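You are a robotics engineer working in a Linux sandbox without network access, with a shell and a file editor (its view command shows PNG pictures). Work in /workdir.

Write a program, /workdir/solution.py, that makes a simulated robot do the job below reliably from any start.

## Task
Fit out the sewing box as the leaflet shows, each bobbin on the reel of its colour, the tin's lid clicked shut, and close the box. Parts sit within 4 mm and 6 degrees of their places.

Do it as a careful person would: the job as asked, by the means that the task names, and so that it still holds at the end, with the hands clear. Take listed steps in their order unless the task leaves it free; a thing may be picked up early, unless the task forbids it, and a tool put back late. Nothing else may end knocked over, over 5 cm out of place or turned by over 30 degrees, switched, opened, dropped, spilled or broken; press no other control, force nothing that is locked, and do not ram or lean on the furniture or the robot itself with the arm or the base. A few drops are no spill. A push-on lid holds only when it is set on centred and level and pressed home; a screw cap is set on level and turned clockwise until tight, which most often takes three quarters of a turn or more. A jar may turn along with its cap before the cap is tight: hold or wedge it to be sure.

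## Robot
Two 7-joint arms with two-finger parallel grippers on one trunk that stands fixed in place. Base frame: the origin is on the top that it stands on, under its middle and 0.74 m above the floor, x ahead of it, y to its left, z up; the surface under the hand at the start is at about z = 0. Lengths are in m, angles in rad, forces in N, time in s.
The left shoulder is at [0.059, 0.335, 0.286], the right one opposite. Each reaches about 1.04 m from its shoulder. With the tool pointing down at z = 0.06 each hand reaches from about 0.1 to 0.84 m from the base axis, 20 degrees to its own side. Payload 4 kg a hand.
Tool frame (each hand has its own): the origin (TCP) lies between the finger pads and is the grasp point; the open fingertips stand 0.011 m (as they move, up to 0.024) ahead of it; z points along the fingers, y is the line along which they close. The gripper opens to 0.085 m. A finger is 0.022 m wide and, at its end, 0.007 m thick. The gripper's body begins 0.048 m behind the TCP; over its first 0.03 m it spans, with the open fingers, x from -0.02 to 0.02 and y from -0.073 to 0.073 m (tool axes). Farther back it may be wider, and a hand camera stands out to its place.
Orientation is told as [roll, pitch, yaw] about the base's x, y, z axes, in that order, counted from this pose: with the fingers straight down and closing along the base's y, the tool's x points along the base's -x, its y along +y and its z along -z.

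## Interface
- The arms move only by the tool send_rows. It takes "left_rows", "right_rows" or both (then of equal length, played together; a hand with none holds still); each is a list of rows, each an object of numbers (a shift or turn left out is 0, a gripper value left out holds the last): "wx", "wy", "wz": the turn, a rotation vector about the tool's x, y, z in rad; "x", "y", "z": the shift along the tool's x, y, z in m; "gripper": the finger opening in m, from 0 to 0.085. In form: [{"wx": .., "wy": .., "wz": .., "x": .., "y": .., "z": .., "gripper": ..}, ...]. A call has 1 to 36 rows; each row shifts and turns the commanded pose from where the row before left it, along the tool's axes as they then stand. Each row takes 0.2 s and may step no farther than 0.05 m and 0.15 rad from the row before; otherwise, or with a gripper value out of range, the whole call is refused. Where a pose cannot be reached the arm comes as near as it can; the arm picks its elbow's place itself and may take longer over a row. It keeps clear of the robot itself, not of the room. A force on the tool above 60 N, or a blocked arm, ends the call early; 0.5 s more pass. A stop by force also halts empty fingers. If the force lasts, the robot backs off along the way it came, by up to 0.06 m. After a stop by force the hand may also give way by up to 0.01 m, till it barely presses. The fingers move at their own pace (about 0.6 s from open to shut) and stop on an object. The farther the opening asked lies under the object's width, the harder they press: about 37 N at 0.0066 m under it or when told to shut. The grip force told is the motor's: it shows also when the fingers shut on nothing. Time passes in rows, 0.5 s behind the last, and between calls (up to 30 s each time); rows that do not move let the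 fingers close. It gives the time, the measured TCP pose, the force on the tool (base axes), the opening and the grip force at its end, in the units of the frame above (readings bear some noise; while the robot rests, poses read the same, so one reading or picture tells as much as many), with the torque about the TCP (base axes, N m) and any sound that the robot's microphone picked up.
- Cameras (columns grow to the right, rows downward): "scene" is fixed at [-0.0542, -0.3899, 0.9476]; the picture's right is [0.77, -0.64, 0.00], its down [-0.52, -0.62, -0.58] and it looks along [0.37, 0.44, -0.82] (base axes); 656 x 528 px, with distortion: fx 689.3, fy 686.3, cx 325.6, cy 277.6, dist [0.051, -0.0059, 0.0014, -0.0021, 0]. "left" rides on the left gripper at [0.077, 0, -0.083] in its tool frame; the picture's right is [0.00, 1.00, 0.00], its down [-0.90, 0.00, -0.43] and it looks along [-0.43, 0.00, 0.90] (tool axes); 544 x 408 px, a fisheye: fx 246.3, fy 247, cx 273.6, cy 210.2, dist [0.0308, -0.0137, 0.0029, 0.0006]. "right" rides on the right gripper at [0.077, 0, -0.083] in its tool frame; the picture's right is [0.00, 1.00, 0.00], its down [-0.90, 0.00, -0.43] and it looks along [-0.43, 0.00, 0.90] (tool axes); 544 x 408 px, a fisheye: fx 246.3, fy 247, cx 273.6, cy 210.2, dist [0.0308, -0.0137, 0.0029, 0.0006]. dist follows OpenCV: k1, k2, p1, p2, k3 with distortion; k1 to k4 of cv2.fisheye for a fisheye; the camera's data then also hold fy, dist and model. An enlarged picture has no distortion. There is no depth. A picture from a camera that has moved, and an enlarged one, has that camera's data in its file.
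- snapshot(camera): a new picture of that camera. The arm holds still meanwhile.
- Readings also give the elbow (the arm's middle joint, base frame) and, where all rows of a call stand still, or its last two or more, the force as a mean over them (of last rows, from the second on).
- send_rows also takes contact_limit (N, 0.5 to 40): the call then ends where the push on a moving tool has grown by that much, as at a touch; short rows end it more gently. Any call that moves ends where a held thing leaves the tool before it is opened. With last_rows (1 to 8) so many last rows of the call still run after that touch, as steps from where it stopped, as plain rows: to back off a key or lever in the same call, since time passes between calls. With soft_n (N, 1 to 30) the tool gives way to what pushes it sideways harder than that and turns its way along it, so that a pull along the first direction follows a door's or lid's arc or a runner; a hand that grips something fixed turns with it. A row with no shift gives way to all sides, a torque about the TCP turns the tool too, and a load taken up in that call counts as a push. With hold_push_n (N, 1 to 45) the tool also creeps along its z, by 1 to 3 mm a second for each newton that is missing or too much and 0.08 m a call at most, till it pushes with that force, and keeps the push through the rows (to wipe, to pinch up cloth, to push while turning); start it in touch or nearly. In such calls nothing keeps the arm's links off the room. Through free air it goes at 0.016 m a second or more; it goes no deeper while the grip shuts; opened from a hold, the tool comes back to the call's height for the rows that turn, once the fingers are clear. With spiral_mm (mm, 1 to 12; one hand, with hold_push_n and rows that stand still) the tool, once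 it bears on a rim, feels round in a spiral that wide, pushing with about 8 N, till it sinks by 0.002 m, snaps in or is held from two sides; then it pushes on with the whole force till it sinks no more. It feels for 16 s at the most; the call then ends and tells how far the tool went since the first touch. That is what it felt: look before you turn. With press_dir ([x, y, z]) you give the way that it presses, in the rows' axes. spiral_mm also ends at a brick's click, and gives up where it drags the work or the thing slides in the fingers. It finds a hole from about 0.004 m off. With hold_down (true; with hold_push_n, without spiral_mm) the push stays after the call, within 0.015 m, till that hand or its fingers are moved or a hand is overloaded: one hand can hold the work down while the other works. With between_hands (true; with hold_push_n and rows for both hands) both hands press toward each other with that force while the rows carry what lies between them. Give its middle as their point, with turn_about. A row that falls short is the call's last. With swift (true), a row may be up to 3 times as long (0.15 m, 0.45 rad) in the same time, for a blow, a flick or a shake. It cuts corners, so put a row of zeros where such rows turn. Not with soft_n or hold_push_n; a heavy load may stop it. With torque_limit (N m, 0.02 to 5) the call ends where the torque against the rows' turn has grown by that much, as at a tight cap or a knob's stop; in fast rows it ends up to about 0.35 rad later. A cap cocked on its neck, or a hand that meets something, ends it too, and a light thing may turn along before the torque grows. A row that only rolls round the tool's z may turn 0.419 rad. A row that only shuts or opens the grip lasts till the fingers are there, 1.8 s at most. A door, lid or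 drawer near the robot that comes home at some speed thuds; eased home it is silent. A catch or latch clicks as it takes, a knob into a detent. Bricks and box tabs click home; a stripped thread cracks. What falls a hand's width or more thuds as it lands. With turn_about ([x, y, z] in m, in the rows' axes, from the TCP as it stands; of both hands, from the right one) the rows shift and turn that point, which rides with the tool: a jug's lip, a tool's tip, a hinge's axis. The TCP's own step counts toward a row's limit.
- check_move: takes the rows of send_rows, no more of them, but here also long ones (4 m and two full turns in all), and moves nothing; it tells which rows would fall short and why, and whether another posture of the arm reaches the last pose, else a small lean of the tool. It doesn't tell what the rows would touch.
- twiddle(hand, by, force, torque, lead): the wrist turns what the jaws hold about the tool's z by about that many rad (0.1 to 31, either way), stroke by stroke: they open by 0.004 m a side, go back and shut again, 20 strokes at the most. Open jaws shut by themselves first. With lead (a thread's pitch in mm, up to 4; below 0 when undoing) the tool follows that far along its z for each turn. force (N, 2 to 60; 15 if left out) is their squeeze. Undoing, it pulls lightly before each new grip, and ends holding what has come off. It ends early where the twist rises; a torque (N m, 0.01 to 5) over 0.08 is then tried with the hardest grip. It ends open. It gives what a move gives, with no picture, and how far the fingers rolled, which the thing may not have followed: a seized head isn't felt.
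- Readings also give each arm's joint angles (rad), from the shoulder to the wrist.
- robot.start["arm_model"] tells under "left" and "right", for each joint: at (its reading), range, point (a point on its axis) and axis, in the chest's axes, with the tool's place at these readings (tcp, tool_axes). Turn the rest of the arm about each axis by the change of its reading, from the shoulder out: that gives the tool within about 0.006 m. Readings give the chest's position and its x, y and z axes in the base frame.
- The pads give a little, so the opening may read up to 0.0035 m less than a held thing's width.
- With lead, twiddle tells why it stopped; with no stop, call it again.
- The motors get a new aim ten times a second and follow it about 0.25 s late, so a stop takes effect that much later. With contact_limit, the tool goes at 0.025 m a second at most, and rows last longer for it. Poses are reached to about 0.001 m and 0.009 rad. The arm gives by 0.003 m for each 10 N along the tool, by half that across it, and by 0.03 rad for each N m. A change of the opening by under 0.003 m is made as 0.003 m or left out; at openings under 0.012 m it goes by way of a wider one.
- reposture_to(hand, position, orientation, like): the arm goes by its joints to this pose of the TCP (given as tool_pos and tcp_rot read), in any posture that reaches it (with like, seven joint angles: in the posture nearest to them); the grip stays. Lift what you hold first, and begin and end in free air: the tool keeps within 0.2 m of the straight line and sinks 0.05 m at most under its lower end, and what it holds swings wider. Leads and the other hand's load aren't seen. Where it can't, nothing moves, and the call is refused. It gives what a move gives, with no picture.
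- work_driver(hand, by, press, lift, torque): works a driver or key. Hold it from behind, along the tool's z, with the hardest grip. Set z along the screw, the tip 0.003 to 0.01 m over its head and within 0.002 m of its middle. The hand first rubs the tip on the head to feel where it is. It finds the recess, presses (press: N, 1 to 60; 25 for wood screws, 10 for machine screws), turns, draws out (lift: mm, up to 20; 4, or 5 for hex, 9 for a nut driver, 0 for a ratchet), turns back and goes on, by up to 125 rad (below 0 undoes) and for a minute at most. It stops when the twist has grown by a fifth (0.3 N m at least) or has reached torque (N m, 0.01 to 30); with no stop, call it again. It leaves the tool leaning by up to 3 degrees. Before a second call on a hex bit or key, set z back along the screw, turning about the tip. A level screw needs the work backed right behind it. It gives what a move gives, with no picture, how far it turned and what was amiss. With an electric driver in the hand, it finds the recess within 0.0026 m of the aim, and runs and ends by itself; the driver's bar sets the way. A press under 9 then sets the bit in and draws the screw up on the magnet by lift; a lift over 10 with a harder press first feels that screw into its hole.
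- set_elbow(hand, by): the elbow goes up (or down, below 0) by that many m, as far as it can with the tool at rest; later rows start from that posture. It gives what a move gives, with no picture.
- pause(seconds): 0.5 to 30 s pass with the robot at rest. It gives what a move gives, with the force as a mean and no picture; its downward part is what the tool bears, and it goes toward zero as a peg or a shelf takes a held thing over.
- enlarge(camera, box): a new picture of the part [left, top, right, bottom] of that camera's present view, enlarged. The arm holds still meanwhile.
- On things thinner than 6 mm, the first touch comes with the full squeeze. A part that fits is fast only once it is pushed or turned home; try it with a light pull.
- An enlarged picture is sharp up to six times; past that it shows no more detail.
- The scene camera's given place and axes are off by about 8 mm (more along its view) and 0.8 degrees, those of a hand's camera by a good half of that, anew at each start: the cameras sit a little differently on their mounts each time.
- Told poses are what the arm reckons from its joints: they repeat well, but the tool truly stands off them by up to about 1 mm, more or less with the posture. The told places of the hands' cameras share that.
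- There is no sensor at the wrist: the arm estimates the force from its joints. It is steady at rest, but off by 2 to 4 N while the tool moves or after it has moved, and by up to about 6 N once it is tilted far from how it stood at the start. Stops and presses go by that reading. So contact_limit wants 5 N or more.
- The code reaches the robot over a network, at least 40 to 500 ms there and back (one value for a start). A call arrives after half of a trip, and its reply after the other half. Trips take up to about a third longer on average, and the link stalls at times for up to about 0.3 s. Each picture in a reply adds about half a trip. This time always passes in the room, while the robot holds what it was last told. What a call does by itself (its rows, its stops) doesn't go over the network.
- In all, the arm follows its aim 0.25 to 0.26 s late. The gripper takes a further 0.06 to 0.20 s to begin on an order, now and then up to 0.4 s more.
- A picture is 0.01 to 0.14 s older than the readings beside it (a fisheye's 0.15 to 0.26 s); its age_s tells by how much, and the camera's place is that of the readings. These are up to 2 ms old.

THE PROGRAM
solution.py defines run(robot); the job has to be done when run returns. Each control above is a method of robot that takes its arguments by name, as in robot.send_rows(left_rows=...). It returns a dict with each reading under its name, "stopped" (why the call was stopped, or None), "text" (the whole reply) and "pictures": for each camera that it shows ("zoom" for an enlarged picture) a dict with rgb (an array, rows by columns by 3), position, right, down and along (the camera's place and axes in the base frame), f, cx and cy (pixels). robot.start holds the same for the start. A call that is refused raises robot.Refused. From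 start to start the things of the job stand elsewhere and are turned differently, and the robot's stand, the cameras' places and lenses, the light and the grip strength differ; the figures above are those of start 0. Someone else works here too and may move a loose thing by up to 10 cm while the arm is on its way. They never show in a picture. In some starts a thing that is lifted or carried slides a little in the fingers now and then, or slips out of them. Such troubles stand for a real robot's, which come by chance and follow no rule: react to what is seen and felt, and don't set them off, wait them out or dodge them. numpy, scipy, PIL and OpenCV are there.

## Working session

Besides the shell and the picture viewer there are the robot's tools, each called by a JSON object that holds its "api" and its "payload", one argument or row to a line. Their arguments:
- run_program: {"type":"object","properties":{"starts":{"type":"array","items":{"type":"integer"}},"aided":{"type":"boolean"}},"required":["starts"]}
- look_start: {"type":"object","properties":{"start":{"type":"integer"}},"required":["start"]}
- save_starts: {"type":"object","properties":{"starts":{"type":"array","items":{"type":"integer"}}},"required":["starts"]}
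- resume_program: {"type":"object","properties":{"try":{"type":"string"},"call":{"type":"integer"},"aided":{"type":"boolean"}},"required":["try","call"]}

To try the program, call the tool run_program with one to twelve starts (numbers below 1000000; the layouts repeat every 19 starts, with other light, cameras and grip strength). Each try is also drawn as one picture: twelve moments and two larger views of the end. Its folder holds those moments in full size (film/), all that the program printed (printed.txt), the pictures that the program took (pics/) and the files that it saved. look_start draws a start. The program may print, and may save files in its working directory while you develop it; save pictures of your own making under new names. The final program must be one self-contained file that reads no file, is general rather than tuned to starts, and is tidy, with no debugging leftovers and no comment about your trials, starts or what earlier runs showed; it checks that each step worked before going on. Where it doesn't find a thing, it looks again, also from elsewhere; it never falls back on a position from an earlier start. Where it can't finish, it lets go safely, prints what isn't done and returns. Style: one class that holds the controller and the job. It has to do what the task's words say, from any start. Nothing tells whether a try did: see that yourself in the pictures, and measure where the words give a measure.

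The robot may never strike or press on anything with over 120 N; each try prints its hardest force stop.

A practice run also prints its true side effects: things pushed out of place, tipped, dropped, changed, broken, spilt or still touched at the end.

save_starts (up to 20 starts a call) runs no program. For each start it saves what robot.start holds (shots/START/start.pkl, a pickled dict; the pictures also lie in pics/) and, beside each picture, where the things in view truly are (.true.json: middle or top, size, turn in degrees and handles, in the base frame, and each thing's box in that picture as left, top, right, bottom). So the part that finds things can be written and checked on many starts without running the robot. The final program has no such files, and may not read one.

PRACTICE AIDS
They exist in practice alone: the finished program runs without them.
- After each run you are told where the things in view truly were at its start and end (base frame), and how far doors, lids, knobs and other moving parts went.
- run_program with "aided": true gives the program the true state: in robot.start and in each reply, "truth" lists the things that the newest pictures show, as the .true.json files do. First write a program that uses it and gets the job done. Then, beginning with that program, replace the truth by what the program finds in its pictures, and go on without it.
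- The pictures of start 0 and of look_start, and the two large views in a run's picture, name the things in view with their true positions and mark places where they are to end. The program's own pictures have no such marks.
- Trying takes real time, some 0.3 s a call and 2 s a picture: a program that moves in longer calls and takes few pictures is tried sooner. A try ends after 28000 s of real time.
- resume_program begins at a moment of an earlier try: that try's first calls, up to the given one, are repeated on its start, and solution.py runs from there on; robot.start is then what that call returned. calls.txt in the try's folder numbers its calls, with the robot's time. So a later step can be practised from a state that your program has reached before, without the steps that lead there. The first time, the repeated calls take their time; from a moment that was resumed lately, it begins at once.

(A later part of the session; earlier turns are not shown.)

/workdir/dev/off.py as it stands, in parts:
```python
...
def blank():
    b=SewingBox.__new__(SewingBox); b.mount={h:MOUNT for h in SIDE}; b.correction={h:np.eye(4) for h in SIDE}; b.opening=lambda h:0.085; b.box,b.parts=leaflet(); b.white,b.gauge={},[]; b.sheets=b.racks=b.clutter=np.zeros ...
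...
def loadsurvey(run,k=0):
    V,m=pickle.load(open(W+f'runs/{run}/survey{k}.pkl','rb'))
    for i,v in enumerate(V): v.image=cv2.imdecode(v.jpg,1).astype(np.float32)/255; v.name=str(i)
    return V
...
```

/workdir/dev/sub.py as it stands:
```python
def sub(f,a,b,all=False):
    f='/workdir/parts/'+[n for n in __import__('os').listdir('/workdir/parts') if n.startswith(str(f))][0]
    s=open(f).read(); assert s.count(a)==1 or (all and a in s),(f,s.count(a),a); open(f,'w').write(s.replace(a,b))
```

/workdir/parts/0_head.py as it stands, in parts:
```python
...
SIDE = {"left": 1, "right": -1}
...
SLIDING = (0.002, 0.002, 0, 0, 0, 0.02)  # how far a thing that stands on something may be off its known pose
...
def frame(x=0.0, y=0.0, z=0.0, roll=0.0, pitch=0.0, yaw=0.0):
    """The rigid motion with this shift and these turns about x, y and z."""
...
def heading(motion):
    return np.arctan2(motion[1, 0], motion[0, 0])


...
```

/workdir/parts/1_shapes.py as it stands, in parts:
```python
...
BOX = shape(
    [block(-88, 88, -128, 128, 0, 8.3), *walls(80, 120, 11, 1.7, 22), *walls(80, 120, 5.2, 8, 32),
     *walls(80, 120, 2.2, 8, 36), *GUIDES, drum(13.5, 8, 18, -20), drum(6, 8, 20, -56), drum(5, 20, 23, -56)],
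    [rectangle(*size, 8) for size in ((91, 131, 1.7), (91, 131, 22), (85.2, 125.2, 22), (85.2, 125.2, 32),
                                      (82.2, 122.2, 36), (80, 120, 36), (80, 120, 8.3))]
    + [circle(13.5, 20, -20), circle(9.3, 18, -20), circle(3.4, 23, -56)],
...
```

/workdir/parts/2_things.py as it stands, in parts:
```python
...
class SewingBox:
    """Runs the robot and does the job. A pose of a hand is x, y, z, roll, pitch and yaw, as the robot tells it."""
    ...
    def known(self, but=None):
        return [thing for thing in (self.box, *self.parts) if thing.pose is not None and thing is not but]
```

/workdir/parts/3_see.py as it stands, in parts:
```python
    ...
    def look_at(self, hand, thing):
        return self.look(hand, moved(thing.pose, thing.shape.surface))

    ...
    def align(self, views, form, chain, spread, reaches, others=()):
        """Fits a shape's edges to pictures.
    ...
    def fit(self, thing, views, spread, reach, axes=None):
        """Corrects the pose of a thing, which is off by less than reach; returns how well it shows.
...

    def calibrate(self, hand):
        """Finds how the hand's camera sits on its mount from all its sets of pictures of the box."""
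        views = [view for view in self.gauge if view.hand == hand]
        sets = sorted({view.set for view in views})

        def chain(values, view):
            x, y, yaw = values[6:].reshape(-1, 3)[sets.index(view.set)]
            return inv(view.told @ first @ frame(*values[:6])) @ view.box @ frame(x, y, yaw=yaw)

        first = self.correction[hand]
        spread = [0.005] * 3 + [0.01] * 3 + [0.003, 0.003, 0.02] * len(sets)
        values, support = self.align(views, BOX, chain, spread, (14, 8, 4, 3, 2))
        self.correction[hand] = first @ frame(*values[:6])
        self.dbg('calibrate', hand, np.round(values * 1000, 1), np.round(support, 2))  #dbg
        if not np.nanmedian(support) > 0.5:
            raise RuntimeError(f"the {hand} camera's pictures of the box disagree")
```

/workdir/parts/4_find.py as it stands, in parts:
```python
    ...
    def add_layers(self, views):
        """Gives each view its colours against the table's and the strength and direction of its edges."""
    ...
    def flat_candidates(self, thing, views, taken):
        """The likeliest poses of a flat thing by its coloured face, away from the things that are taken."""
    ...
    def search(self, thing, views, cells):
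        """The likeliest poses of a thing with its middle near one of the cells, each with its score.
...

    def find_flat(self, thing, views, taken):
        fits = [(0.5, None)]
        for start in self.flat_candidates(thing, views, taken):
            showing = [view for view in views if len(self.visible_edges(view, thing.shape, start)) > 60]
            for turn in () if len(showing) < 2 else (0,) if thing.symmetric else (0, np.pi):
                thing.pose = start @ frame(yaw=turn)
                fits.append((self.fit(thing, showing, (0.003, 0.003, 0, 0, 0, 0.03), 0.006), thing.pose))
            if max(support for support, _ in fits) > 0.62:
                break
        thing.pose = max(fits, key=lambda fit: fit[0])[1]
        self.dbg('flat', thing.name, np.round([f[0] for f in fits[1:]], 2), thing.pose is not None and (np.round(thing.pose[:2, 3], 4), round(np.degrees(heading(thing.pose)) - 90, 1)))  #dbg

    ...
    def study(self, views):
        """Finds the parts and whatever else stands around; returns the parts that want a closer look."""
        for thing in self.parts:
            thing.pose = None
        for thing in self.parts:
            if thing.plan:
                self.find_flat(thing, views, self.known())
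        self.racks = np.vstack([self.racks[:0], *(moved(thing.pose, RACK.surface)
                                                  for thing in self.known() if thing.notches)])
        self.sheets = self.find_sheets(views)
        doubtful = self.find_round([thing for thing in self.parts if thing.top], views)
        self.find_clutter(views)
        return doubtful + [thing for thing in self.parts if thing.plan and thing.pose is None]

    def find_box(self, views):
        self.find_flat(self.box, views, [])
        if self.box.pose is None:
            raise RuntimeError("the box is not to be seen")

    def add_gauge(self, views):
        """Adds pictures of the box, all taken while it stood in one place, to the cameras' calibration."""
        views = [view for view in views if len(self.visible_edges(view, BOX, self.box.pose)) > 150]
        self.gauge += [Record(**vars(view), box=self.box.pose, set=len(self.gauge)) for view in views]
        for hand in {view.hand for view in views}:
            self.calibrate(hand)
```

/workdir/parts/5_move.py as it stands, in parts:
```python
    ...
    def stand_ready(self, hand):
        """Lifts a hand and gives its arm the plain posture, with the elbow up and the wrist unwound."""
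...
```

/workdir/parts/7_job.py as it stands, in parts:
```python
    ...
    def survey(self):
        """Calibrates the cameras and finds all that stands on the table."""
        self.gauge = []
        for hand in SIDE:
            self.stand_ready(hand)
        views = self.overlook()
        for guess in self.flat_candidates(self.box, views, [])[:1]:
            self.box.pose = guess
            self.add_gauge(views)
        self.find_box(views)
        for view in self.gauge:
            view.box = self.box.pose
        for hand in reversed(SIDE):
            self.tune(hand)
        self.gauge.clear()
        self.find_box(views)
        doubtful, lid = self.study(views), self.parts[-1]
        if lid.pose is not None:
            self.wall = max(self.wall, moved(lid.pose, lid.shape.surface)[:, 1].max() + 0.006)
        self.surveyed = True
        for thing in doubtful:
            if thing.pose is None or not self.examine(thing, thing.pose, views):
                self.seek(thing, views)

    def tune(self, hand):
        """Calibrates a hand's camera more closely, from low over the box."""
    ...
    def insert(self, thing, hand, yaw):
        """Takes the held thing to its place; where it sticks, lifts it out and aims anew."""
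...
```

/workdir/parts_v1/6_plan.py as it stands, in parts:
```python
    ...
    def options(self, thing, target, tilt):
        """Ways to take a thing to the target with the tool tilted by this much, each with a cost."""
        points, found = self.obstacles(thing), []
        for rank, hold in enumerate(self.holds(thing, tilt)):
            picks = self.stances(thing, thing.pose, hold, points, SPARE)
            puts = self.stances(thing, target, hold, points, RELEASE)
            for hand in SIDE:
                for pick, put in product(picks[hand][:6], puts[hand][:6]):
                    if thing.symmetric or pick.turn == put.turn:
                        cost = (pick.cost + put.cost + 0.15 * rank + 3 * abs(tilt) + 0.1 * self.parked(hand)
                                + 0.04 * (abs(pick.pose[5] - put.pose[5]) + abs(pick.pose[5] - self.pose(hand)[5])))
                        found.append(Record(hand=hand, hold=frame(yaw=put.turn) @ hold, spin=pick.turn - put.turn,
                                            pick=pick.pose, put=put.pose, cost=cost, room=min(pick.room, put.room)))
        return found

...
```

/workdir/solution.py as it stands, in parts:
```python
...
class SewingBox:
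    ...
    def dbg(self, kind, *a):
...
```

```bash
cd /workdir && python3 - <<'E'
import glob,re,numpy as np
for f in sorted(glob.glob('runs/03[1345]_start*/log.txt')):
    o=[]
    for l in open(f):
        m=re.match(r'\s*calibrate (\w)\w+ \[(.*?)\] \[(.*?)\]',l)
        if m: o.append('%s %.2f'%(m[1],np.nanmedian(np.array(m[3].split(),float))))
    print(f.split('/')[1].ljust(12),'  '.join(o))
E
python3 - <<'E'
import sys; sys.path.insert(0,'/workdir/dev')
from off import *
V=loadsurvey('035_start66',0); print(V[0].image.shape,V[0].f,len(V)); print(vars(V[0]).keys())
E
grep -n "survey" -A8 dev/dbg.txt | head -30
```

```text
031_start11  l 0.63  r 0.61  r 0.73  l 0.78
031_start12  l 0.81  r 0.74  r 0.77  l 0.81
031_start2   r 0.68  l 0.77  r 0.69  l 0.77
031_start4   r 0.78  l 0.79  r 0.79  l 0.81
031_start5   r 0.76  l 0.73  r 0.78  l 0.74
031_start7   l 0.80  r 0.74  r 0.75  l 0.78
033_start20  r 0.74  l 0.79  r 0.74  l 0.80
033_start25  l 0.77  r 0.69  r 0.70  l 0.78
033_start52  r 0.77  l 0.70  r 0.78  l 0.71
033_start53  r 0.73  l 0.83  r 0.73  l 0.84
033_start54  r 0.70  l 0.81  r 0.72  l 0.83
033_start55  l 0.78  r 0.78  r 0.79  l 0.79
034_start57  r 0.73  l 0.76  r 0.73  l 0.76
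034_start58  r 0.78  l 0.70  r 0.79  l 0.79
034_start59  l 0.70  r 0.81  r 0.81  l 0.71
034_start60  l 0.67  r 0.76  r 0.77  l 0.68
034_start61  l 0.80  r 0.68  r 0.68  l 0.81
034_start62  r 0.80  l 0.82  r 0.81  l 0.82
035_start64  r 0.76  l 0.74  r 0.79  l 0.75
035_start65  r 0.72  l 0.69  r 0.71  l 0.69
035_start66  l 0.68  r 0.69  r 0.69  l 0.68
035_start68  r 0.57  l 0.54  r 0.70  l 0.67
035_start69  r 0.74  l 0.75  r 0.74  l 0.76
035_start70  l 0.75  r 0.58  l 0.77  r 0.67  r 0.69  l 0.77
(544, 544, 3) 216.5 26
dict_keys(['hand', 'told', 'f', 'centre', 'image', 'tool', 'opening', 'jpg', 'name'])
15:            self.surveyed = True
16-            if len(self.racks) > 1000 and not self.parts[0].done: self.racks = np.vstack([moved(t.pose, RACK.surface) for t in self.parts[:3]])
17-            return True
18-        if kind == 'send':
19-            h, s = a[0], self.state
20-            extra = ' | '.join(l for l in s['text'].split('\n') if l.strip() and not l.startswith(('left_', 'right_', 'chest', 'time', 'stopped in', 'left joints allow', 'right joints allow')))
21-            print(f"   [{s['time']:.1f}] {h[0]} {a[1]} { {k[:6]: v for k, v in a[2].items() if k != 'press_dir'} or ''}", np.round(self.pose(h), 4), 'F', s[h + '_ft_force'], 'w', s[h + '_gripper_width'], 'J', np.round(s[h + '_joint angles'], 1)[[0, 1, 2, 4]],
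22-                  'STOP ' + str(s['stopped'])[11:].replace('the force on the tool changed by as much as was asked', 'touch').split('; the commanded')[0] if s['stopped'] else '', extra[:400], file=d.log)
23-            return
24:        if kind == 'survey':
25-            pickle.dump(([Record(**{k: (v if k != 'image' else None) for k, v in vars(w).items() if k not in ('tint', 'slant', 'depth', 'explained')},
26:                                 jpg=cv2.imencode('.jpg', np.clip(w.image * 255 + .5, 0, 255).astype(np.uint8), [cv2.IMWRITE_JPEG_QUALITY, 98, cv2.IMWRITE_JPEG_SAMPLING_FACTOR, cv2.IMWRITE_JPEG_SAMPLING_FACTOR_444])[1]) for w in a[0]], self.mount), open(f'survey{d.saved}.pkl', 'wb'))
27:            print(f'  survey{d.saved}', len(a[0]), 'views', file=d.log)
28-            d.saved += 1
29-            return
30-        if kind == 'part':
31-            keep = {k: v for k, v in vars(self).items() if k not in ('robot', 'state', '_d', 'gauge')}
32-            shapes = [t.shape for t in (self.box, *self.parts)]
33-            for t in (self.box, *self.parts): t.shape = None
34-            keep['gauge'] = [0]
35-            open(f"state_{self.state['time']:07.1f}.pkl", 'wb').write(pickle.dumps(keep))
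```

```bash
cd /workdir && grep -n "^STANDING\|^SLIDING\|^LOOSE" parts/0_head.py; grep -n "find_box\b\|find_box(" parts/*.py; python3 - <<'E'
import sys; sys.path.insert(0,'/workdir/dev')
from sub import sub
sub(3,'''        """Finds how the hand's camera sits on its mount from all its sets of pictures of the box."""''',
'''        """Finds how the hand's camera sits from all its sets of pictures of the box; returns how well they agree."""''')
sub(3,'''        if not np.nanmedian(support) > 0.5:
            raise RuntimeError(f"the {hand} camera's pictures of the box disagree")
''','''        return np.nanmedian(support)
''')
sub(4,'''    def find_box(self, views):
        self.find_flat(self.box, views, [])
''','''    def find_box(self, views):
        """Finds the box, whichever way round it stands, and with it how the cameras roughly sit."""
        trials = [(0, self.correction)]
        for guess, turn in product(self.flat_candidates(self.box, views, [])[:1], (0, np.pi)):
            self.box.pose, self.correction = guess @ frame(yaw=turn), dict(trials[0][1])
            trials.append((self.add_gauge(views), self.correction))
            self.gauge.clear()
        self.correction = max(trials, key=lambda trial: trial[0])[1]
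        self.find_flat(self.box, views, [])
''')
sub(4,'''        """Adds pictures of the box, all taken while it stood in one place, to the cameras' calibration."""''',
'''        """Adds pictures of the box in one place to the cameras' calibration; returns how well they agree."""''')
sub(4,'''        for hand in {view.hand for view in views}:
            self.calibrate(hand)
''','''        hands = {view.hand for view in views}
        return sum(self.calibrate(hand) / len(hands) for hand in hands)
''')
sub(7,'''        for guess in self.flat_candidates(self.box, views, [])[:1]:
            self.box.pose = guess
            self.add_gauge(views)
        self.find_box(views)
        for view in self.gauge:
            view.box = self.box.pose
        for hand in reversed(SIDE):
            self.tune(hand)
        self.gauge.clear()
        self.find_box(views)
''','''        self.find_box(views)
        self.add_gauge(views)
        for hand in reversed(SIDE):
            self.tune(hand)
        self.gauge.clear()
        self.fit(self.box, views, SLIDING, 0.003)
''')
sub(7,'''            views.append(self.look_at(hand, self.box))
        self.add_gauge(views)
''','''            views.append(self.look_at(hand, self.box))
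        if not self.add_gauge(views) > 0.5:
            raise RuntimeError(f"the {hand} camera's pictures of the box disagree")
''')
E
cat > dev/t93.py <<'E'
import sys,re; sys.path.insert(0,'/workdir/dev')
from off import *
for run in sys.argv[1:]:
    b=blank(); V=loadsurvey(run,0); b.add_layers(V); out=[]
    b.dbg=lambda k,*a: k in('flat','calibrate') and out.append((k,a))
    t=time.time(); b.find_box(V); s=b.add_gauge(V); b.fit(b.box,V,SLIDING,0.003)
    log=open(W+f'runs/{run}/log.txt').read()
    m=re.search(r'fit#\d+ box \[.*at \[(.*)\] (\S+)',log); p=np.array(m[1].split(),float)[:2]; yaw=float(m[2])+90
    c=b.box.pose
    print(run.ljust(12),'dxy',np.round(c[:2,3]*1000-p,1),'dyaw',round((np.degrees(heading(c))-yaw+180)%360-180,1),[round(float(np.nanmedian(a[2])),2) for k,a in out if k=='calibrate'],[a[1] for k,a in out if k=='flat'][0][:2],round(time.time()-t),flush=True)
E
R=($(ls runs | grep -E "^03[1345]_start[0-9]+$")); n=${#R[@]}; h=$((n/2))
(python3 dev/t93.py ${R[@]:0:$h} > /tmp/o1 2>&1 &) ; time python3 dev/t93.py ${R[@]:$h} > /tmp/o2 2>&1; sleep 12; cat /tmp/o1 /tmp/o2
```

```text
26:SLIDING = (0.002, 0.002, 0, 0, 0, 0.02)  # how far a thing that stands on something may be off its known pose
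27:STANDING = (0.002, 0.002, 0.001, 0, 0, 0.01)  # the same for the box, which also shows how high the hand truly is
28:LOOSE = (0.002, 0.002, 0.002, 0.03, 0.03, 0.03)  # the same for a thing that may lean
parts/4_find.py:348:    def find_box(self, views):
parts/7_job.py:24:        self.find_box(views)
parts/7_job.py:30:        self.find_box(views)
031_start11  dxy [0.5 0.7] dyaw 0.2 [0.61, 0.65, 0.72, 0.76, 0.68, 0.77] [0.6 0.7] 9
031_start12  dxy [ 0.2 -0.2] dyaw 0.1 [0.74, 0.8, 0.61, 0.66, 0.72, 0.81] [0.59 0.71] 9
031_start2   dxy [-0.3  0.4] dyaw 0.1 [0.55, 0.57, 0.69, 0.7, 0.69, 0.7] [0.56 0.67] 9
031_start4   dxy [ 0.2 -0.9] dyaw -0.1 [0.76, 0.79, 0.59, 0.66, 0.78, 0.79] [0.74 0.62] 9
031_start5   dxy [ 2.  -0.1] dyaw -0.2 [0.61, 0.53, 0.75, 0.6, 0.76, 0.6] [0.5  0.58] 14
031_start7   dxy [-0.7  0.1] dyaw 0.1 [0.73, 0.75, 0.61, 0.62, 0.73, 0.79] [0.74 0.62] 8
033_start20  dxy [0.5 0.2] dyaw 0.1 [0.63, 0.8, 0.53, 0.59, 0.64, 0.79] [0.53 0.65] 9
033_start25  dxy [ 2.1 -0.2] dyaw -0.2 [0.55, 0.65, 0.5, 0.59, 0.57, 0.65] [0.56 0.48] 13
033_start52  dxy [1.2 0.1] dyaw 0.1 [0.62, 0.51, 0.77, 0.63, 0.78, 0.63] [0.57 0.68] 8
033_start53  dxy [-0.4  0.5] dyaw 0.2 [0.62, 0.69, 0.73, 0.84, 0.69, 0.84] [0.63 0.76] 9
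033_start54  dxy [0.  0.3] dyaw 0.1 [0.54, 0.68, 0.63, 0.81, 0.6, 0.81] [0.58 0.69] 9
033_start55  dxy [-0.4 -0.3] dyaw 0.0 [0.66, 0.62, 0.79, 0.78, 0.78, 0.78] [0.63 0.75] 8
034_start57  dxy [-0.2  0.2] dyaw 0.2 [0.75, 0.73, 0.59, 0.6, 0.72, 0.72] [0.59 0.7 ] 9
034_start58  dxy [ 0.2 -0.3] dyaw 0.1 [0.53, 0.64, 0.68, 0.78, 0.71, 0.78] [0.72 0.6 ] 9
034_start59  dxy [-0.2 -0.5] dyaw -0.0 [0.57, 0.66, 0.71, 0.81, 0.71, 0.81] [0.62 0.75] 9
034_start60  dxy [ 0.6 -0.5] dyaw -0.1 [0.51, 0.62, 0.54, 0.75, 0.6, 0.75] [0.53 0.63] 9
034_start61  dxy [0.  0.5] dyaw 0.1 [0.8, 0.69, 0.65, 0.55, 0.8, 0.64] [0.7  0.59] 9
034_start62  dxy [-0.5  0.3] dyaw 0.0 [0.62, 0.65, 0.8, 0.79, 0.81, 0.79] [0.65 0.78] 9
035_start64  dxy [-0.6 -0.1] dyaw 0.1 [0.74, 0.76, 0.57, 0.61, 0.75, 0.76] [0.74 0.61] 8
035_start65  dxy [2.5 0.9] dyaw 0.0 [0.64, 0.61, 0.54, 0.53, 0.58, 0.59] [0.58 0.53] 13
035_start66  dxy [2.  1.2] dyaw -0.0 [0.5, 0.55, 0.57, 0.7, 0.58, 0.65] [0.5 0.6] 13
035_start68  dxy [1.1 1.1] dyaw -0.1 [0.49, 0.56, 0.56, 0.59, 0.57, 0.68] [0.5  0.55] 14
035_start69  dxy [1.5 0.4] dyaw -0.5 [0.6, 0.69, 0.54, 0.59, 0.61, 0.68] [0.53 0.62] 13
035_start70  dxy [ 1.  -0.1] dyaw 0.1 [0.74, 0.55, 0.59, 0.46, 0.74, 0.55] [0.6 0.5] 11
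real	2m14.445s
user	2m14.296s
sys	0m0.164s
```

```bash
cd /workdir && grep "calibrate" runs/035_start65/log.txt | cut -c1-200; cat > dev/t96.py <<'E'
import sys,re; sys.path.insert(0,'/workdir/dev')
from off import *
al=SewingBox.align
run=sys.argv[1]
b=blank(); V=loadsurvey(run,0); b.add_layers(V); out=[]
b.dbg=lambda k,*a: k in('flat','calibrate') and out.append((k,a))
log=open(W+f'runs/{run}/log.txt').read()
m=re.search(r'fit#\d+ box \[.*at \[(.*)\] (\S+)',log); p=np.array(m[1].split(),float)[:2]; yaw=float(m[2])+90
g=frame(*p/1000,yaw=np.radians(yaw))
for reaches in ((14,8,4,3,2),(8,4,3,2),(8,6,4,4,3,2),(5,4,3,3,2)):
  b.align=lambda v,f,c,s,r,o=():al(b,v,f,c,s,reaches if r==(14,8,4,3,2) else r,o)
  for d in ((0,0),(0.004,0),(-0.004,0.0)):
    b.box.pose=frame(*d)@g; b.gauge=[]; b.correction={h:np.eye(4) for h in SIDE}; out.clear()
    b.add_gauge(V)
    for k,a in sorted(out,key=lambda t:t[1][0])[:1]: print(reaches,d,a[0],a[1],round(np.nanmedian(a[2]),2))
E
python3 dev/t96.py 035_start65
```

```text
  calibrate right [ 1.6  3.7  0.2  3.7  2.4 -3.8 -0.1 -0.9 40.6] [0.66 0.72 0.72 0.69 0.74 0.65 0.67 0.58 0.73 0.74 0.75]
  calibrate left [ 1.9  4.9 -6.5 -4.6  2.  -5.1 -0.  -1.3 43.2] [0.74 0.75 0.65 0.67 0.76 0.73 0.69 0.7  0.68 0.66]
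  calibrate right [-1.5  0.   0.6  0.7  2.1  1.3 -0.   0.1 -1.1  0.2  0.3 -3.2] [0.67 0.71 0.71 0.66 0.72 0.65 0.67 0.61 0.71 0.74 0.74 0.64 0.73 0.69 0.75]
  calibrate left [-1.4 -1.   0.1 -1.3  1.5  2.8 -0.2  0.1  0.2 -0.8  0.7 -0.5] [0.76 0.75 0.67 0.67 0.76 0.72 0.66 0.69 0.69 0.68 0.77 0.61 0.7  0.67]
(14, 8, 4, 3, 2) (0, 0) left [ 2.1  4.1 -8.2 -7.7  1.3 -5.3  0.4 -1.4  0.5] 0.71
(14, 8, 4, 3, 2) (0.004, 0) left [ -0.4  -2.7 -14.2 -22.2   2.8  -2.5  -1.9  -2.5  -1.1] 0.62
(14, 8, 4, 3, 2) (-0.004, 0.0) left [ 2.   4.6 -7.1 -5.9  1.9 -5.2  4.4 -1.3  1. ] 0.7
(8, 4, 3, 2) (0, 0) left [ 2.   4.5 -7.2 -6.   1.9 -5.3  0.4 -1.1  1. ] 0.7
(8, 4, 3, 2) (0.004, 0) left [  0.1  -3.7 -14.3 -23.1  -0.    1.5  -2.7  -2.   -5.3] 0.63
(8, 4, 3, 2) (-0.004, 0.0) left [ 2.1  4.6 -7.1 -5.9  1.8 -5.4  4.4 -1.3  1. ] 0.71
(8, 6, 4, 4, 3, 2) (0, 0) left [ 2.   4.6 -7.  -5.7  1.8 -5.3  0.4 -1.1  0.9] 0.7
(8, 6, 4, 4, 3, 2) (0.004, 0) left [ 3.1  3.6 -9.9 -9.4 -1.4 -5.6 -3.6 -1.7 -1. ] 0.68
(8, 6, 4, 4, 3, 2) (-0.004, 0.0) left [ 2.   4.6 -7.2 -6.   1.9 -5.4  4.4 -1.3  0.9] 0.7
(5, 4, 3, 3, 2) (0, 0) left [ 2.   4.6 -7.1 -5.8  1.9 -5.3  0.4 -1.1  1.1] 0.7
(5, 4, 3, 3, 2) (0.004, 0) left [  0.1  -3.8 -14.7 -23.5   0.4   0.6  -2.5  -2.4  -4.1] 0.63
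(5, 4, 3, 3, 2) (-0.004, 0.0) left [ 2.   4.6 -7.1 -5.8  1.8 -5.3  4.4 -1.3  0.9] 0.7
```

```bash
cd /workdir && cat > dev/t97.py <<'E'
import sys,re; sys.path.insert(0,'/workdir/dev')
from off import *
for run in sys.argv[1:]:
    b=blank(); V=loadsurvey(run,0); b.add_layers(V); out=[]
    b.dbg=lambda k,*a: k in('flat','calibrate') and out.append((k,a))
    log=open(W+f'runs/{run}/log.txt').read()
    m=re.search(r'fit#\d+ box \[.*at \[(.*)\] (\S+)',log); p=np.array(m[1].split(),float)[:2]; yaw=float(m[2])+90
    g=b.flat_candidates(b.box,V,[])[0]; o=[]
    if np.cos(heading(g)-np.radians(yaw))<0: g=g@frame(yaw=np.pi)
    def cal(pose):
        b.box.pose=pose; b.gauge=[]; b.correction={h:np.eye(4) for h in SIDE}; out.clear(); b.add_gauge(V)
        return '/'.join('%.2f'%np.nanmedian(a[2]) for k,a in sorted(out,key=lambda t:t[1][0]) if k=='calibrate').ljust(9)
    o.append(cal(frame(*p/1000,yaw=np.radians(yaw)))); o.append(cal(g))
    b.correction={h:np.eye(4) for h in SIDE}; b.box.pose=g; s=b.fit(b.box,V,(0.003,0.003,0,0,0,0.03),0.008); f=b.box.pose
    o.append('fit %.2f %5.1f %5.1f'%(s,*(f[:2,3]*1000-p))); o.append(cal(f))
    o.append(cal(frame(-0.003)@g)); o.append(cal(frame(-0.006)@g))
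    print(run.ljust(12),' | '.join(o),flush=True)
E
R=($(ls runs | grep -E "^03[1345]_start[0-9]+$")); n=${#R[@]}; h=$((n/2))
(python3 dev/t97.py ${R[@]:0:$h} > /tmp/o1 2>&1 &) ; time python3 dev/t97.py ${R[@]:$h} > /tmp/o2 2>&1; sleep 12; cat /tmp/o1 /tmp/o2
```

```text
031_start11  0.76/0.72 | 0.76/0.72 | fit 0.62   3.1   1.1 | 0.76/0.73 | 0.76/0.72 | 0.76/0.72
031_start12  0.79/0.74 | 0.80/0.74 | fit 0.56   3.6  -2.0 | 0.79/0.74 | 0.80/0.74 | 0.81/0.74
031_start2   0.70/0.69 | 0.70/0.69 | fit 0.58   0.9   1.9 | 0.67/0.69 | 0.70/0.69 | 0.70/0.69
031_start4   0.79/0.78 | 0.79/0.76 | fit 0.59   2.5   1.2 | 0.79/0.77 | 0.79/0.78 | 0.79/0.78
031_start5   0.73/0.75 | 0.60/0.75 | fit 0.53   2.3  -1.7 | 0.61/0.76 | 0.73/0.76 | 0.73/0.75
031_start7   0.73/0.73 | 0.75/0.73 | fit 0.55  -1.4  -0.6 | 0.76/0.73 | 0.78/0.73 | 0.79/0.73
033_start20  0.79/0.64 | 0.80/0.63 | fit 0.53   5.0   4.3 | 0.79/0.64 | 0.80/0.61 | 0.79/0.72
033_start25  0.72/0.64 | 0.65/0.55 | fit 0.55   3.6  -0.3 | 0.65/0.56 | 0.71/0.64 | 0.71/0.65
033_start52  0.63/0.78 | 0.63/0.77 | fit 0.55   3.4  -2.7 | 0.66/0.77 | 0.70/0.77 | 0.70/0.77
033_start53  0.84/0.73 | 0.84/0.73 | fit 0.58   3.7   0.5 | 0.83/0.73 | 0.83/0.73 | 0.83/0.73
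033_start54  0.81/0.71 | 0.81/0.63 | fit 0.53   5.3   0.7 | 0.81/0.63 | 0.81/0.71 | 0.80/0.71
033_start55  0.78/0.78 | 0.78/0.79 | fit 0.56  -0.7  -0.7 | 0.78/0.78 | 0.78/0.78 | 0.78/0.78
034_start57  0.75/0.73 | 0.75/0.73 | fit 0.55   2.9  -1.3 | 0.75/0.73 | 0.75/0.73 | 0.75/0.72
034_start58  0.66/0.78 | 0.68/0.78 | fit 0.59   1.2  -1.0 | 0.64/0.78 | 0.69/0.78 | 0.72/0.78
034_start59  0.71/0.71 | 0.71/0.81 | fit 0.58   2.0   2.2 | 0.71/0.70 | 0.71/0.81 | 0.71/0.81
034_start60  0.59/0.75 | 0.54/0.75 | fit 0.54   1.4  -0.6 | 0.60/0.75 | 0.53/0.75 | 0.64/0.75
034_start61  0.79/0.69 | 0.80/0.69 | fit 0.53   2.8   1.6 | 0.80/0.70 | 0.80/0.69 | 0.80/0.69
034_start62  0.82/0.79 | 0.80/0.79 | fit 0.66   1.8  -2.0 | 0.81/0.79 | 0.81/0.79 | 0.81/0.79
035_start64  0.74/0.76 | 0.74/0.76 | fit 0.47   6.8  -0.6 | 0.66/0.76 | 0.74/0.76 | 0.74/0.76
035_start65  0.71/0.65 | 0.64/0.61 | fit 0.54   3.3   1.3 | 0.64/0.61 | 0.70/0.61 | 0.70/0.72
035_start66  0.61/0.69 | 0.57/0.70 | fit 0.48   8.6  -4.3 | 0.57/0.65 | 0.59/0.69 | 0.63/0.70
035_start68  0.56/0.69 | 0.56/0.59 | fit 0.50   4.5   1.0 | 0.56/0.58 | 0.56/0.69 | 0.56/0.69
035_start69  0.61/0.69 | 0.60/0.69 | fit 0.60   1.5  -0.2 | 0.60/0.69 | 0.62/0.74 | 0.68/0.74
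035_start70  0.74/0.56 | 0.74/0.55 | fit 0.50   5.9   5.7 | 0.74/0.55 | 0.73/0.54 | 0.73/0.55
real	1m44.149s
user	1m43.480s
sys	0m0.202s
```

```bash
cd /workdir && cat > dev/t98.py <<'E'
import sys,re; sys.path.insert(0,'/workdir/dev')
from off import *
for run in sys.argv[1:]:
    b=blank(); V=loadsurvey(run,0); b.add_layers(V); out=[]
    b.dbg=lambda k,*a: k in('flat','calibrate') and out.append((k,a))
    log=open(W+f'runs/{run}/log.txt').read()
    m=re.search(r'fit#\d+ box \[.*at \[(.*)\] (\S+)',log); p=np.array(m[1].split(),float)[:2]; yaw=float(m[2])+90
    g=b.flat_candidates(b.box,V,[])[0]; o=[]
    if np.cos(heading(g)-np.radians(yaw))<0: g=g@frame(yaw=np.pi)
    def cal(pose,nod):
        b.box.pose=pose; b.gauge=[]; b.correction={h:frame(roll=nod) for h in SIDE}; out.clear(); b.add_gauge(V)
        return '/'.join('%.2f'%np.nanmedian(a[2]) for k,a in sorted(out,key=lambda t:t[1][0]) if k=='calibrate').ljust(9)
    for nod in (-0.012,0,0.012,0.024): o.append(cal(g,nod))
    on=[np.nanmedian(np.array(m[3].split(),float)) for h in 'lr' for m in [list(re.finditer(r'calibrate (%s)\w+ \[(.*?)\] \[(.*?)\]'%h,log))[-1]]]
    print(run.ljust(12),' | '.join(o),'  online %.2f/%.2f'%tuple(on),flush=True)
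E
R=($(ls runs | grep -E "^03[1345]_start[0-9]+$")); n=${#R[@]}; h=$((n/2))
(python3 dev/t98.py ${R[@]:0:$h} > /tmp/o1 2>&1 &) ; time python3 dev/t98.py ${R[@]:$h} > /tmp/o2 2>&1; sleep 10; cat /tmp/o1 /tmp/o2
```

```text
031_start11  0.77/0.73 | 0.76/0.72 | 0.74/0.64 | 0.56/0.60   online 0.78/0.73
031_start12  0.81/0.73 | 0.80/0.74 | 0.70/0.74 | 0.68/0.72   online 0.81/0.77
031_start2   0.76/0.69 | 0.70/0.69 | 0.60/0.58 | 0.56/0.56   online 0.77/0.69
031_start4   0.79/0.78 | 0.79/0.76 | 0.79/0.64 | 0.71/0.67   online 0.81/0.79
031_start5   0.73/0.76 | 0.60/0.75 | 0.59/0.76 | 0.60/0.67   online 0.74/0.78
031_start7   0.79/0.73 | 0.75/0.73 | 0.64/0.72 | 0.59/0.56   online 0.78/0.75
033_start20  0.80/0.71 | 0.80/0.63 | 0.79/0.60 | 0.70/0.59   online 0.80/0.74
033_start25  0.72/0.65 | 0.65/0.55 | 0.61/0.56 | 0.56/0.55   online 0.78/0.70
033_start52  0.70/0.77 | 0.63/0.77 | 0.56/0.77 | 0.53/0.73   online 0.71/0.78
033_start53  0.84/0.73 | 0.84/0.73 | 0.84/0.68 | 0.72/0.60   online 0.84/0.73
033_start54  0.81/0.71 | 0.81/0.63 | 0.81/0.58 | 0.81/0.59   online 0.83/0.72
033_start55  0.78/0.79 | 0.78/0.79 | 0.67/0.64 | 0.58/0.63   online 0.79/0.79
034_start57  0.74/0.61 | 0.75/0.73 | 0.61/0.73 | 0.55/0.64   online 0.76/0.73
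034_start58  0.71/0.78 | 0.68/0.78 | 0.60/0.68 | 0.57/0.66   online 0.79/0.79
034_start59  0.71/0.81 | 0.71/0.81 | 0.56/0.68 | 0.58/0.67   online 0.71/0.81
034_start60  0.56/0.74 | 0.54/0.75 | 0.58/0.75 | 0.59/0.59   online 0.68/0.77
034_start61  0.80/0.58 | 0.80/0.69 | 0.73/0.64 | 0.62/0.61   online 0.81/0.68
034_start62  0.81/0.79 | 0.80/0.79 | 0.70/0.79 | 0.66/0.67   online 0.82/0.81
035_start64  0.57/0.73 | 0.74/0.76 | 0.75/0.76 | 0.75/0.76   online 0.75/0.79
035_start65  0.70/0.72 | 0.64/0.61 | 0.59/0.58 | 0.59/0.59   online 0.69/0.71
035_start66  0.56/0.69 | 0.57/0.70 | 0.57/0.65 | 0.53/0.60   online 0.68/0.69
035_start68  0.57/0.69 | 0.56/0.59 | 0.56/0.58 | 0.56/0.56   online 0.67/0.70
035_start69  0.73/0.74 | 0.60/0.69 | 0.61/0.66 | 0.61/0.59   online 0.76/0.74
035_start70  0.73/0.56 | 0.74/0.55 | 0.75/0.55 | 0.64/0.57   online 0.77/0.69
real	1m23.399s
user	1m22.335s
sys	0m0.278s
```

```bash
cd /workdir && python3 - <<'E'
import sys; sys.path.insert(0,'/workdir/dev')
from sub import sub
sub(3,'''        first = self.correction[hand]
        spread = [0.005] * 3 + [0.01] * 3 + [0.003, 0.003, 0.02] * len(sets)
        values, support = self.align(views, BOX, chain, spread, (14, 8, 4, 3, 2))
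        self.correction[hand] = first @ frame(*values[:6])
        self.dbg('calibrate', hand, np.round(values * 1000, 1), np.round(support, 2))  #dbg
        return np.nanmedian(support)
''','''        spread, fits = [0.005] * 3 + [0.01] * 3 + [0.003, 0.003, 0.02] * len(sets), []
        for nod in NODS:
            first = self.correction[hand] @ frame(roll=nod)
            values, support = self.align(views, BOX, chain, spread, (14, 8, 4, 3, 2))
            fits.append((np.nanmean(support), first @ frame(*values[:6])))
        support, self.correction[hand] = max(fits, key=lambda fit: fit[0])
        self.dbg('calibrate', hand, np.round(np.r_[self.correction[hand][:3, 3], Rotation.from_matrix(self.correction[hand][:3, :3]).as_rotvec()] * 1000, 1), np.round([f[0] for f in fits], 2))  #dbg
        return support
''')
E
cat > dev/t93.py <<'E'
import sys,re; sys.path.insert(0,'/workdir/dev')
import off; from off import *
off.NODS=eval(sys.argv[1])
for run in sys.argv[2:]:
    b=blank(); V=loadsurvey(run,0); b.add_layers(V); out=[]
    b.dbg=lambda k,*a: k in('flat','calibrate') and out.append((k,a))
    t=time.time(); b.find_box(V); s=b.add_gauge(V); b.fit(b.box,V,SLIDING,0.003)
    log=open(W+f'runs/{run}/log.txt').read()
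    m=re.search(r'fit#\d+ box \[.*at \[(.*)\] (\S+)',log); p=np.array(m[1].split(),float)[:2]; yaw=float(m[2])+90
    c=b.box.pose
    on=[np.nanmean(np.array(m[3].split(),float)) for h in 'lr' for m in [list(re.finditer(r'calibrate (%s)\w+ \[(.*?)\] \[(.*?)\]'%h,log))[-1]]]
    print(run.ljust(12),'dxy',np.round(c[:2,3]*1000-p,1),'dyaw',round((np.degrees(heading(c))-yaw+180)%360-180,1),[a[2] for k,a in sorted(out[-2:],key=lambda t:t[1][0])],'online %.2f/%.2f'%tuple(on),[a[1] for k,a in out if k=='flat'][0][:2],round(time.time()-t),flush=True)
E
R="031_start5 033_start25 034_start58 034_start60 035_start65 035_start66 035_start68 035_start69 035_start70 035_start64 034_start57"
(python3 dev/t93.py "(0,-0.012,0.012)" $R > /tmp/o1 2>&1 &) ; time python3 dev/t93.py "(0,-0.011,-0.022)" $R > /tmp/o2 2>&1; sleep 8; cat /tmp/o1 /tmp/o2 | sed 's/array//g'
```

```text
031_start5   dxy [-0.6 -0.1] dyaw 0.1 [([0.74, 0.74, 0.6 ]), ([0.76, 0.76, 0.65])] online 0.75/0.77 [0.68 0.56] 17
033_start25  dxy [-0.1 -0.6] dyaw 0.1 [([0.69, 0.76, 0.62]), ([0.62, 0.69, 0.56])] online 0.78/0.70 [0.62 0.52] 21
034_start58  dxy [ 0.1 -0.3] dyaw 0.0 [([0.7 , 0.73, 0.68]), ([0.77, 0.77, 0.72])] online 0.80/0.78 [0.62 0.74] 16
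034_start60  dxy [ 0.5 -0.5] dyaw -0.1 [([0.57, 0.58, 0.56]), ([0.74, 0.74, 0.62])] online 0.68/0.77 [0.51 0.6 ] 20
035_start65  dxy [ 0.5 -1. ] dyaw -0.0 [([0.71, 0.71, 0.59]), ([0.65, 0.7 , 0.6 ])] online 0.70/0.69 [0.7 0.6] 15
035_start66  dxy [0.8 0.2] dyaw -0.1 [([0.57, 0.58, 0.54]), ([0.63, 0.69, 0.58])] online 0.68/0.70 [0.5 0.6] 20
035_start68  dxy [1.  0.3] dyaw 0.1 [([0.57, 0.56, 0.56]), ([0.64, 0.69, 0.57])] online 0.68/0.70 [0.52 0.6 ] 19
035_start69  dxy [ 0.4 -0.3] dyaw 0.1 [([0.68, 0.76, 0.61]), ([0.68, 0.72, 0.64])] online 0.76/0.73 [0.71 0.6 ] 16
035_start70  dxy [0.6 0.3] dyaw 0.2 [([0.74, 0.75, 0.65]), ([0.57, 0.69, 0.55])] online 0.77/0.67 [0.64 0.54] 16
035_start64  dxy [-0.6 -0.1] dyaw 0.1 [([0.75, 0.75, 0.67]), ([0.77, 0.76, 0.76])] online 0.76/0.77 [0.74 0.61] 17
031_start5   dxy [-0.5 -0.1] dyaw 0.1 [([0.74, 0.74, 0.74]), ([0.76, 0.76, 0.76])] online 0.75/0.77 [0.68 0.56] 17
033_start25  dxy [-0.1 -0.6] dyaw 0.1 [([0.76, 0.77, 0.76]), ([0.62, 0.69, 0.69])] online 0.78/0.70 [0.71 0.59] 16
034_start58  dxy [ 0.2 -0.3] dyaw 0.1 [([0.71, 0.79, 0.79]), ([0.77, 0.77, 0.77])] online 0.80/0.78 [0.78 0.64] 15
034_start60  dxy [-0.3 -0.3] dyaw 0.1 [([0.59, 0.68, 0.56]), ([0.74, 0.74, 0.74])] online 0.68/0.77 [0.62 0.53] 16
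035_start65  dxy [ 0.5 -1. ] dyaw -0.0 [([0.71, 0.71, 0.71]), ([0.65, 0.7 , 0.7 ])] online 0.70/0.69 [0.7 0.6] 15
035_start66  dxy [ 0.1 -0.3] dyaw 0.1 [([0.62, 0.68, 0.69]), ([0.63, 0.7 , 0.7 ])] online 0.68/0.70 [0.68 0.56] 15
035_start68  dxy [0.9 0.2] dyaw -0.1 [([0.57, 0.56, 0.56]), ([0.64, 0.69, 0.69])] online 0.68/0.70 [0.53 0.6 ] 19
035_start69  dxy [ 0.4 -0.3] dyaw 0.1 [([0.75, 0.76, 0.76]), ([0.68, 0.72, 0.64])] online 0.76/0.73 [0.73 0.61] 16
035_start70  dxy [ 0.5 -0. ] dyaw 0.2 [([0.75, 0.75, 0.75]), ([0.63, 0.62, 0.72])] online 0.77/0.67 [0.57 0.47] 20
035_start64  dxy [-0.6 -0.1] dyaw 0.1 [([0.75, 0.75, 0.75]), ([0.76, 0.76, 0.76])] online 0.76/0.77 [0.74 0.61] 15
034_start57  dxy [ 0.2 -0. ] dyaw 0.2 [([0.69, 0.74, 0.74]), ([0.68, 0.73, 0.73])] online 0.75/0.73 [0.59 0.7 ] 16
real	3m7.082s
user	3m5.828s
sys	0m0.231s
```

```bash
cd /workdir && python3 - <<'E'
import sys,re; sys.path.insert(0,'/workdir/dev')
from sub import sub
s=open('parts/3_see.py').read()
i=s.index('    def calibrate(self, hand):')
open('parts/3_see.py','w').write(s[:i]+'''    def calibrate(self, hand):
        """Finds how the hand's camera sits from all its sets of pictures of the box; returns how well they agree.

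        The box's close edges are easily mistaken for each other, so the fit starts from several tilts.
        """
        views = [view for view in self.gauge if view.hand == hand]
        sets = sorted({view.set for view in views})

        def box_in(values, view):
            x, y, yaw = values[6:].reshape(-1, 3)[sets.index(view.set)]
            return view.box @ frame(x, y, yaw=yaw)

        def chain(values, view):
            return inv(view.told @ first @ frame(*values[:6])) @ box_in(values, view)

        spread, fits = [0.005] * 3 + [0.01] * 3 + [0.003, 0.003, 0.02] * len(sets), []
        for tilt in (0, -0.011, -0.022):
            first = self.correction[hand] @ frame(roll=tilt)
            values, support = self.align(views, BOX, chain, spread, (14, 8, 4, 3, 2))
            fits.append((np.nanmean(support), first @ frame(*values[:6]), values))
        support, self.correction[hand], values = max(fits, key=lambda fit: fit[0])
        for view in views:
            view.box = box_in(values, view)
        self.dbg('calibrate', hand, np.round(np.r_[self.correction[hand][:3, 3], Rotation.from_matrix(self.correction[hand][:3, :3]).as_rotvec()] * 1000, 1), np.round([f[0] for f in fits], 2))  #dbg
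        return support

''')
s=open('parts/4_find.py').read()
i=s.index('    def find_box(self, views):'); j=s.index('    def add_gauge(')
open('parts/4_find.py','w').write(s[:i]+'''    def find_box(self, views):
        """Finds the box, whichever way round it stands, and with it how the cameras roughly sit."""
        trials = [(0.48, self.correction, [])]
        for guess, turn in product(self.flat_candidates(self.box, views, [])[:1], (0, np.pi)):
            self.box.pose, self.correction, self.gauge = guess @ frame(yaw=turn), dict(trials[0][1]), []
            trials.append((self.add_gauge(views), self.correction, self.gauge))
        _, self.correction, self.gauge = max(trials, key=lambda trial: trial[0])
        if not self.gauge:
            raise RuntimeError("the box is not to be seen")
        self.box.pose = self.gauge[0].box

'''+s[j:])
sub(4,'''    def find_flat(self, thing, views, taken):
        fits = [(0.5, None)]
        for start in self.flat_candidates(thing, views, taken):
''','''    def find_flat(self, thing, views, starts):
        """Gives a flat thing the pose, near one of the starts and either way round, in which it shows best."""
        fits = [(0.5, None)]
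        for start in starts:
''')
sub(4,'''                self.find_flat(thing, views, self.known())
''','''                self.find_flat(thing, views, self.flat_candidates(thing, views, self.known()))
''')
sub(7,'''        self.gauge = []
        for hand in SIDE:
            self.stand_ready(hand)
''','''        for hand in SIDE:
            self.stand_ready(hand)
''')
sub(7,'''        self.add_gauge(views)
        for hand in reversed(SIDE):
            self.tune(hand)
        self.gauge.clear()
        self.fit(self.box, views, SLIDING, 0.003)
''','''        for hand in reversed(SIDE):
            self.tune(hand)
        self.gauge.clear()
        self.find_flat(self.box, views, [self.box.pose])
        if self.box.pose is None:
            raise RuntimeError("the box has moved")
''')
E
sed -n '/def travel/,/^$/p;/def obstacles/,/^$/p' parts/5_move.py parts/6_plan.py
cat > dev/t93.py <<'E'
import sys,re; sys.path.insert(0,'/workdir/dev')
import off; from off import *
for run in sys.argv[1:]:
    b=blank(); V=loadsurvey(run,0); b.add_layers(V); out=[]
    b.dbg=lambda k,*a: k in('flat','calibrate') and out.append((k,a))
    t=time.time(); b.find_box(V); c=b.box.pose; b.find_flat(b.box,V,[c])
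    log=open(W+f'runs/{run}/log.txt').read()
    m=re.search(r'fit#\d+ box \[.*at \[(.*)\] (\S+)',log); p=np.array(m[1].split(),float)[:2]; yaw=float(m[2])+90
    print(run.ljust(12),'dxy',np.round(c[:2,3]*1000-p,1),'dyaw',round((np.degrees(heading(c))-yaw+180)%360-180,1),[float(a[2].max()) for k,a in out if k=='calibrate'],[a[1] for k,a in out if k=='flat'][0][:2],round(time.time()-t),flush=True)
E
R=($(ls runs | grep -E "^03[1345]_start[0-9]+$")); n=${#R[@]}; h=$((n/2))
(python3 dev/t93.py ${R[@]:0:$h} > /tmp/o1 2>&1 &) ; time python3 dev/t93.py ${R[@]:$h} > /tmp/o2 2>&1; sleep 10; cat /tmp/o1 /tmp/o2
```

```text
    def travel(self, hand, goal, opening=None):
        self.park(OTHER[hand])
        self.go(hand, goal, opening)

    def obstacles(self, but=None, hand=None):
        """Points that cover all that a hand must keep clear of; for a given hand also the other, if that is loaded."""
        fence, load = self.grid(0.025, (0, 0.6), (-0.8, 0.8)).reshape(-1, 3), hand and self.load(OTHER[hand])
        holder = [moved(self.tool(load.hand), surface(gripper(load.width)))] if load else []
        return np.vstack([TRUNK.surface, self.sheets, self.racks, self.clutter, *holder,
                          fence[:, [2, 1, 0]] + [0.70, 0, 0], fence[:, [1, 2, 0]] + [0, self.wall, 0],
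                          *(moved(thing.pose, thing.shape.surface) for thing in self.known(but))])

031_start11  dxy [ 0.5 -0.1] dyaw 0.1 [0.62, 0.65, 0.72, 0.77] [0.7 0.6] 10
031_start12  dxy [-0.1 -0.9] dyaw 0.0 [0.74, 0.81, 0.61, 0.67] [0.73 0.61] 10
031_start2   dxy [-0.3 -0.2] dyaw 0.1 [0.57, 0.62, 0.69, 0.76] [0.71 0.58] 10
031_start4   dxy [-0.5 -0.4] dyaw 0.0 [0.76, 0.8, 0.62, 0.67] [0.73 0.61] 11
031_start5   dxy [0.1 0. ] dyaw 0.1 [0.61, 0.6, 0.76, 0.74] [0.68 0.56] 10
031_start7   dxy [-0.4  0. ] dyaw 0.1 [0.75, 0.79, 0.61, 0.65] [0.75 0.63] 10
033_start20  dxy [-0.3 -0. ] dyaw 0.1 [0.74, 0.79, 0.55, 0.59] [0.77 0.63] 10
033_start25  dxy [-0.5 -0.8] dyaw 0.1 [0.69, 0.76, 0.56, 0.63] [0.71 0.59] 10
033_start52  dxy [0.6 0.1] dyaw 0.1 [0.61, 0.55, 0.75, 0.7] [0.72 0.59] 10
033_start53  dxy [-0.3 -0.4] dyaw 0.0 [0.62, 0.68, 0.73, 0.83] [0.76 0.63] 10
033_start54  dxy [-0.3 -0.3] dyaw 0.0 [0.55, 0.68, 0.7, 0.81] [0.76 0.63] 10
033_start55  dxy [-0.1 -0.6] dyaw 0.0 [0.66, 0.63, 0.78, 0.78] [0.75 0.63] 9
034_start57  dxy [-0.2 -0.9] dyaw -0.1 [0.74, 0.73, 0.6, 0.6] [0.7  0.59] 10
034_start58  dxy [ 0.2 -0.3] dyaw 0.2 [0.65, 0.62, 0.79, 0.77] [0.78 0.64] 10
034_start59  dxy [-0.5 -0.3] dyaw 0.1 [0.58, 0.65, 0.71, 0.8] [0.75 0.62] 10
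034_start60  dxy [ 2.2 -0.1] dyaw -0.3 [0.49, 0.61, 0.57, 0.74] [0.62 0.52] 10
034_start61  dxy [-0.1 -0.1] dyaw 0.1 [0.8, 0.69, 0.66, 0.55] [0.7  0.59] 10
034_start62  dxy [-0.3  0.2] dyaw 0.2 [0.65, 0.64, 0.81, 0.79] [0.79 0.65] 10
035_start64  dxy [-0.9 -0.4] dyaw 0.0 [0.74, 0.76, 0.56, 0.61] [0.74 0.62] 10
035_start65  dxy [ 0.5 -1.2] dyaw 0.1 [0.71, 0.7, 0.59, 0.58] [0.7  0.59] 10
035_start66  dxy [-0.1 -0.7] dyaw 0.1 [0.54, 0.55, 0.69, 0.69] [0.68 0.56] 10
035_start68  dxy [ 2.6 -1.7] dyaw 0.3 [0.51, 0.57, 0.57, 0.69] [0.6  0.53] 10
035_start69  dxy [ 0.4 -0.5] dyaw 0.1 [0.76, 0.72, 0.56, 0.6] [0.73 0.61] 10
035_start70  dxy [ 0.7 -0.2] dyaw 0.1 [0.75, 0.64, 0.61, 0.54] [0.62 0.52] 10
real	2m8.887s
user	2m7.342s
sys	0m0.315s
```

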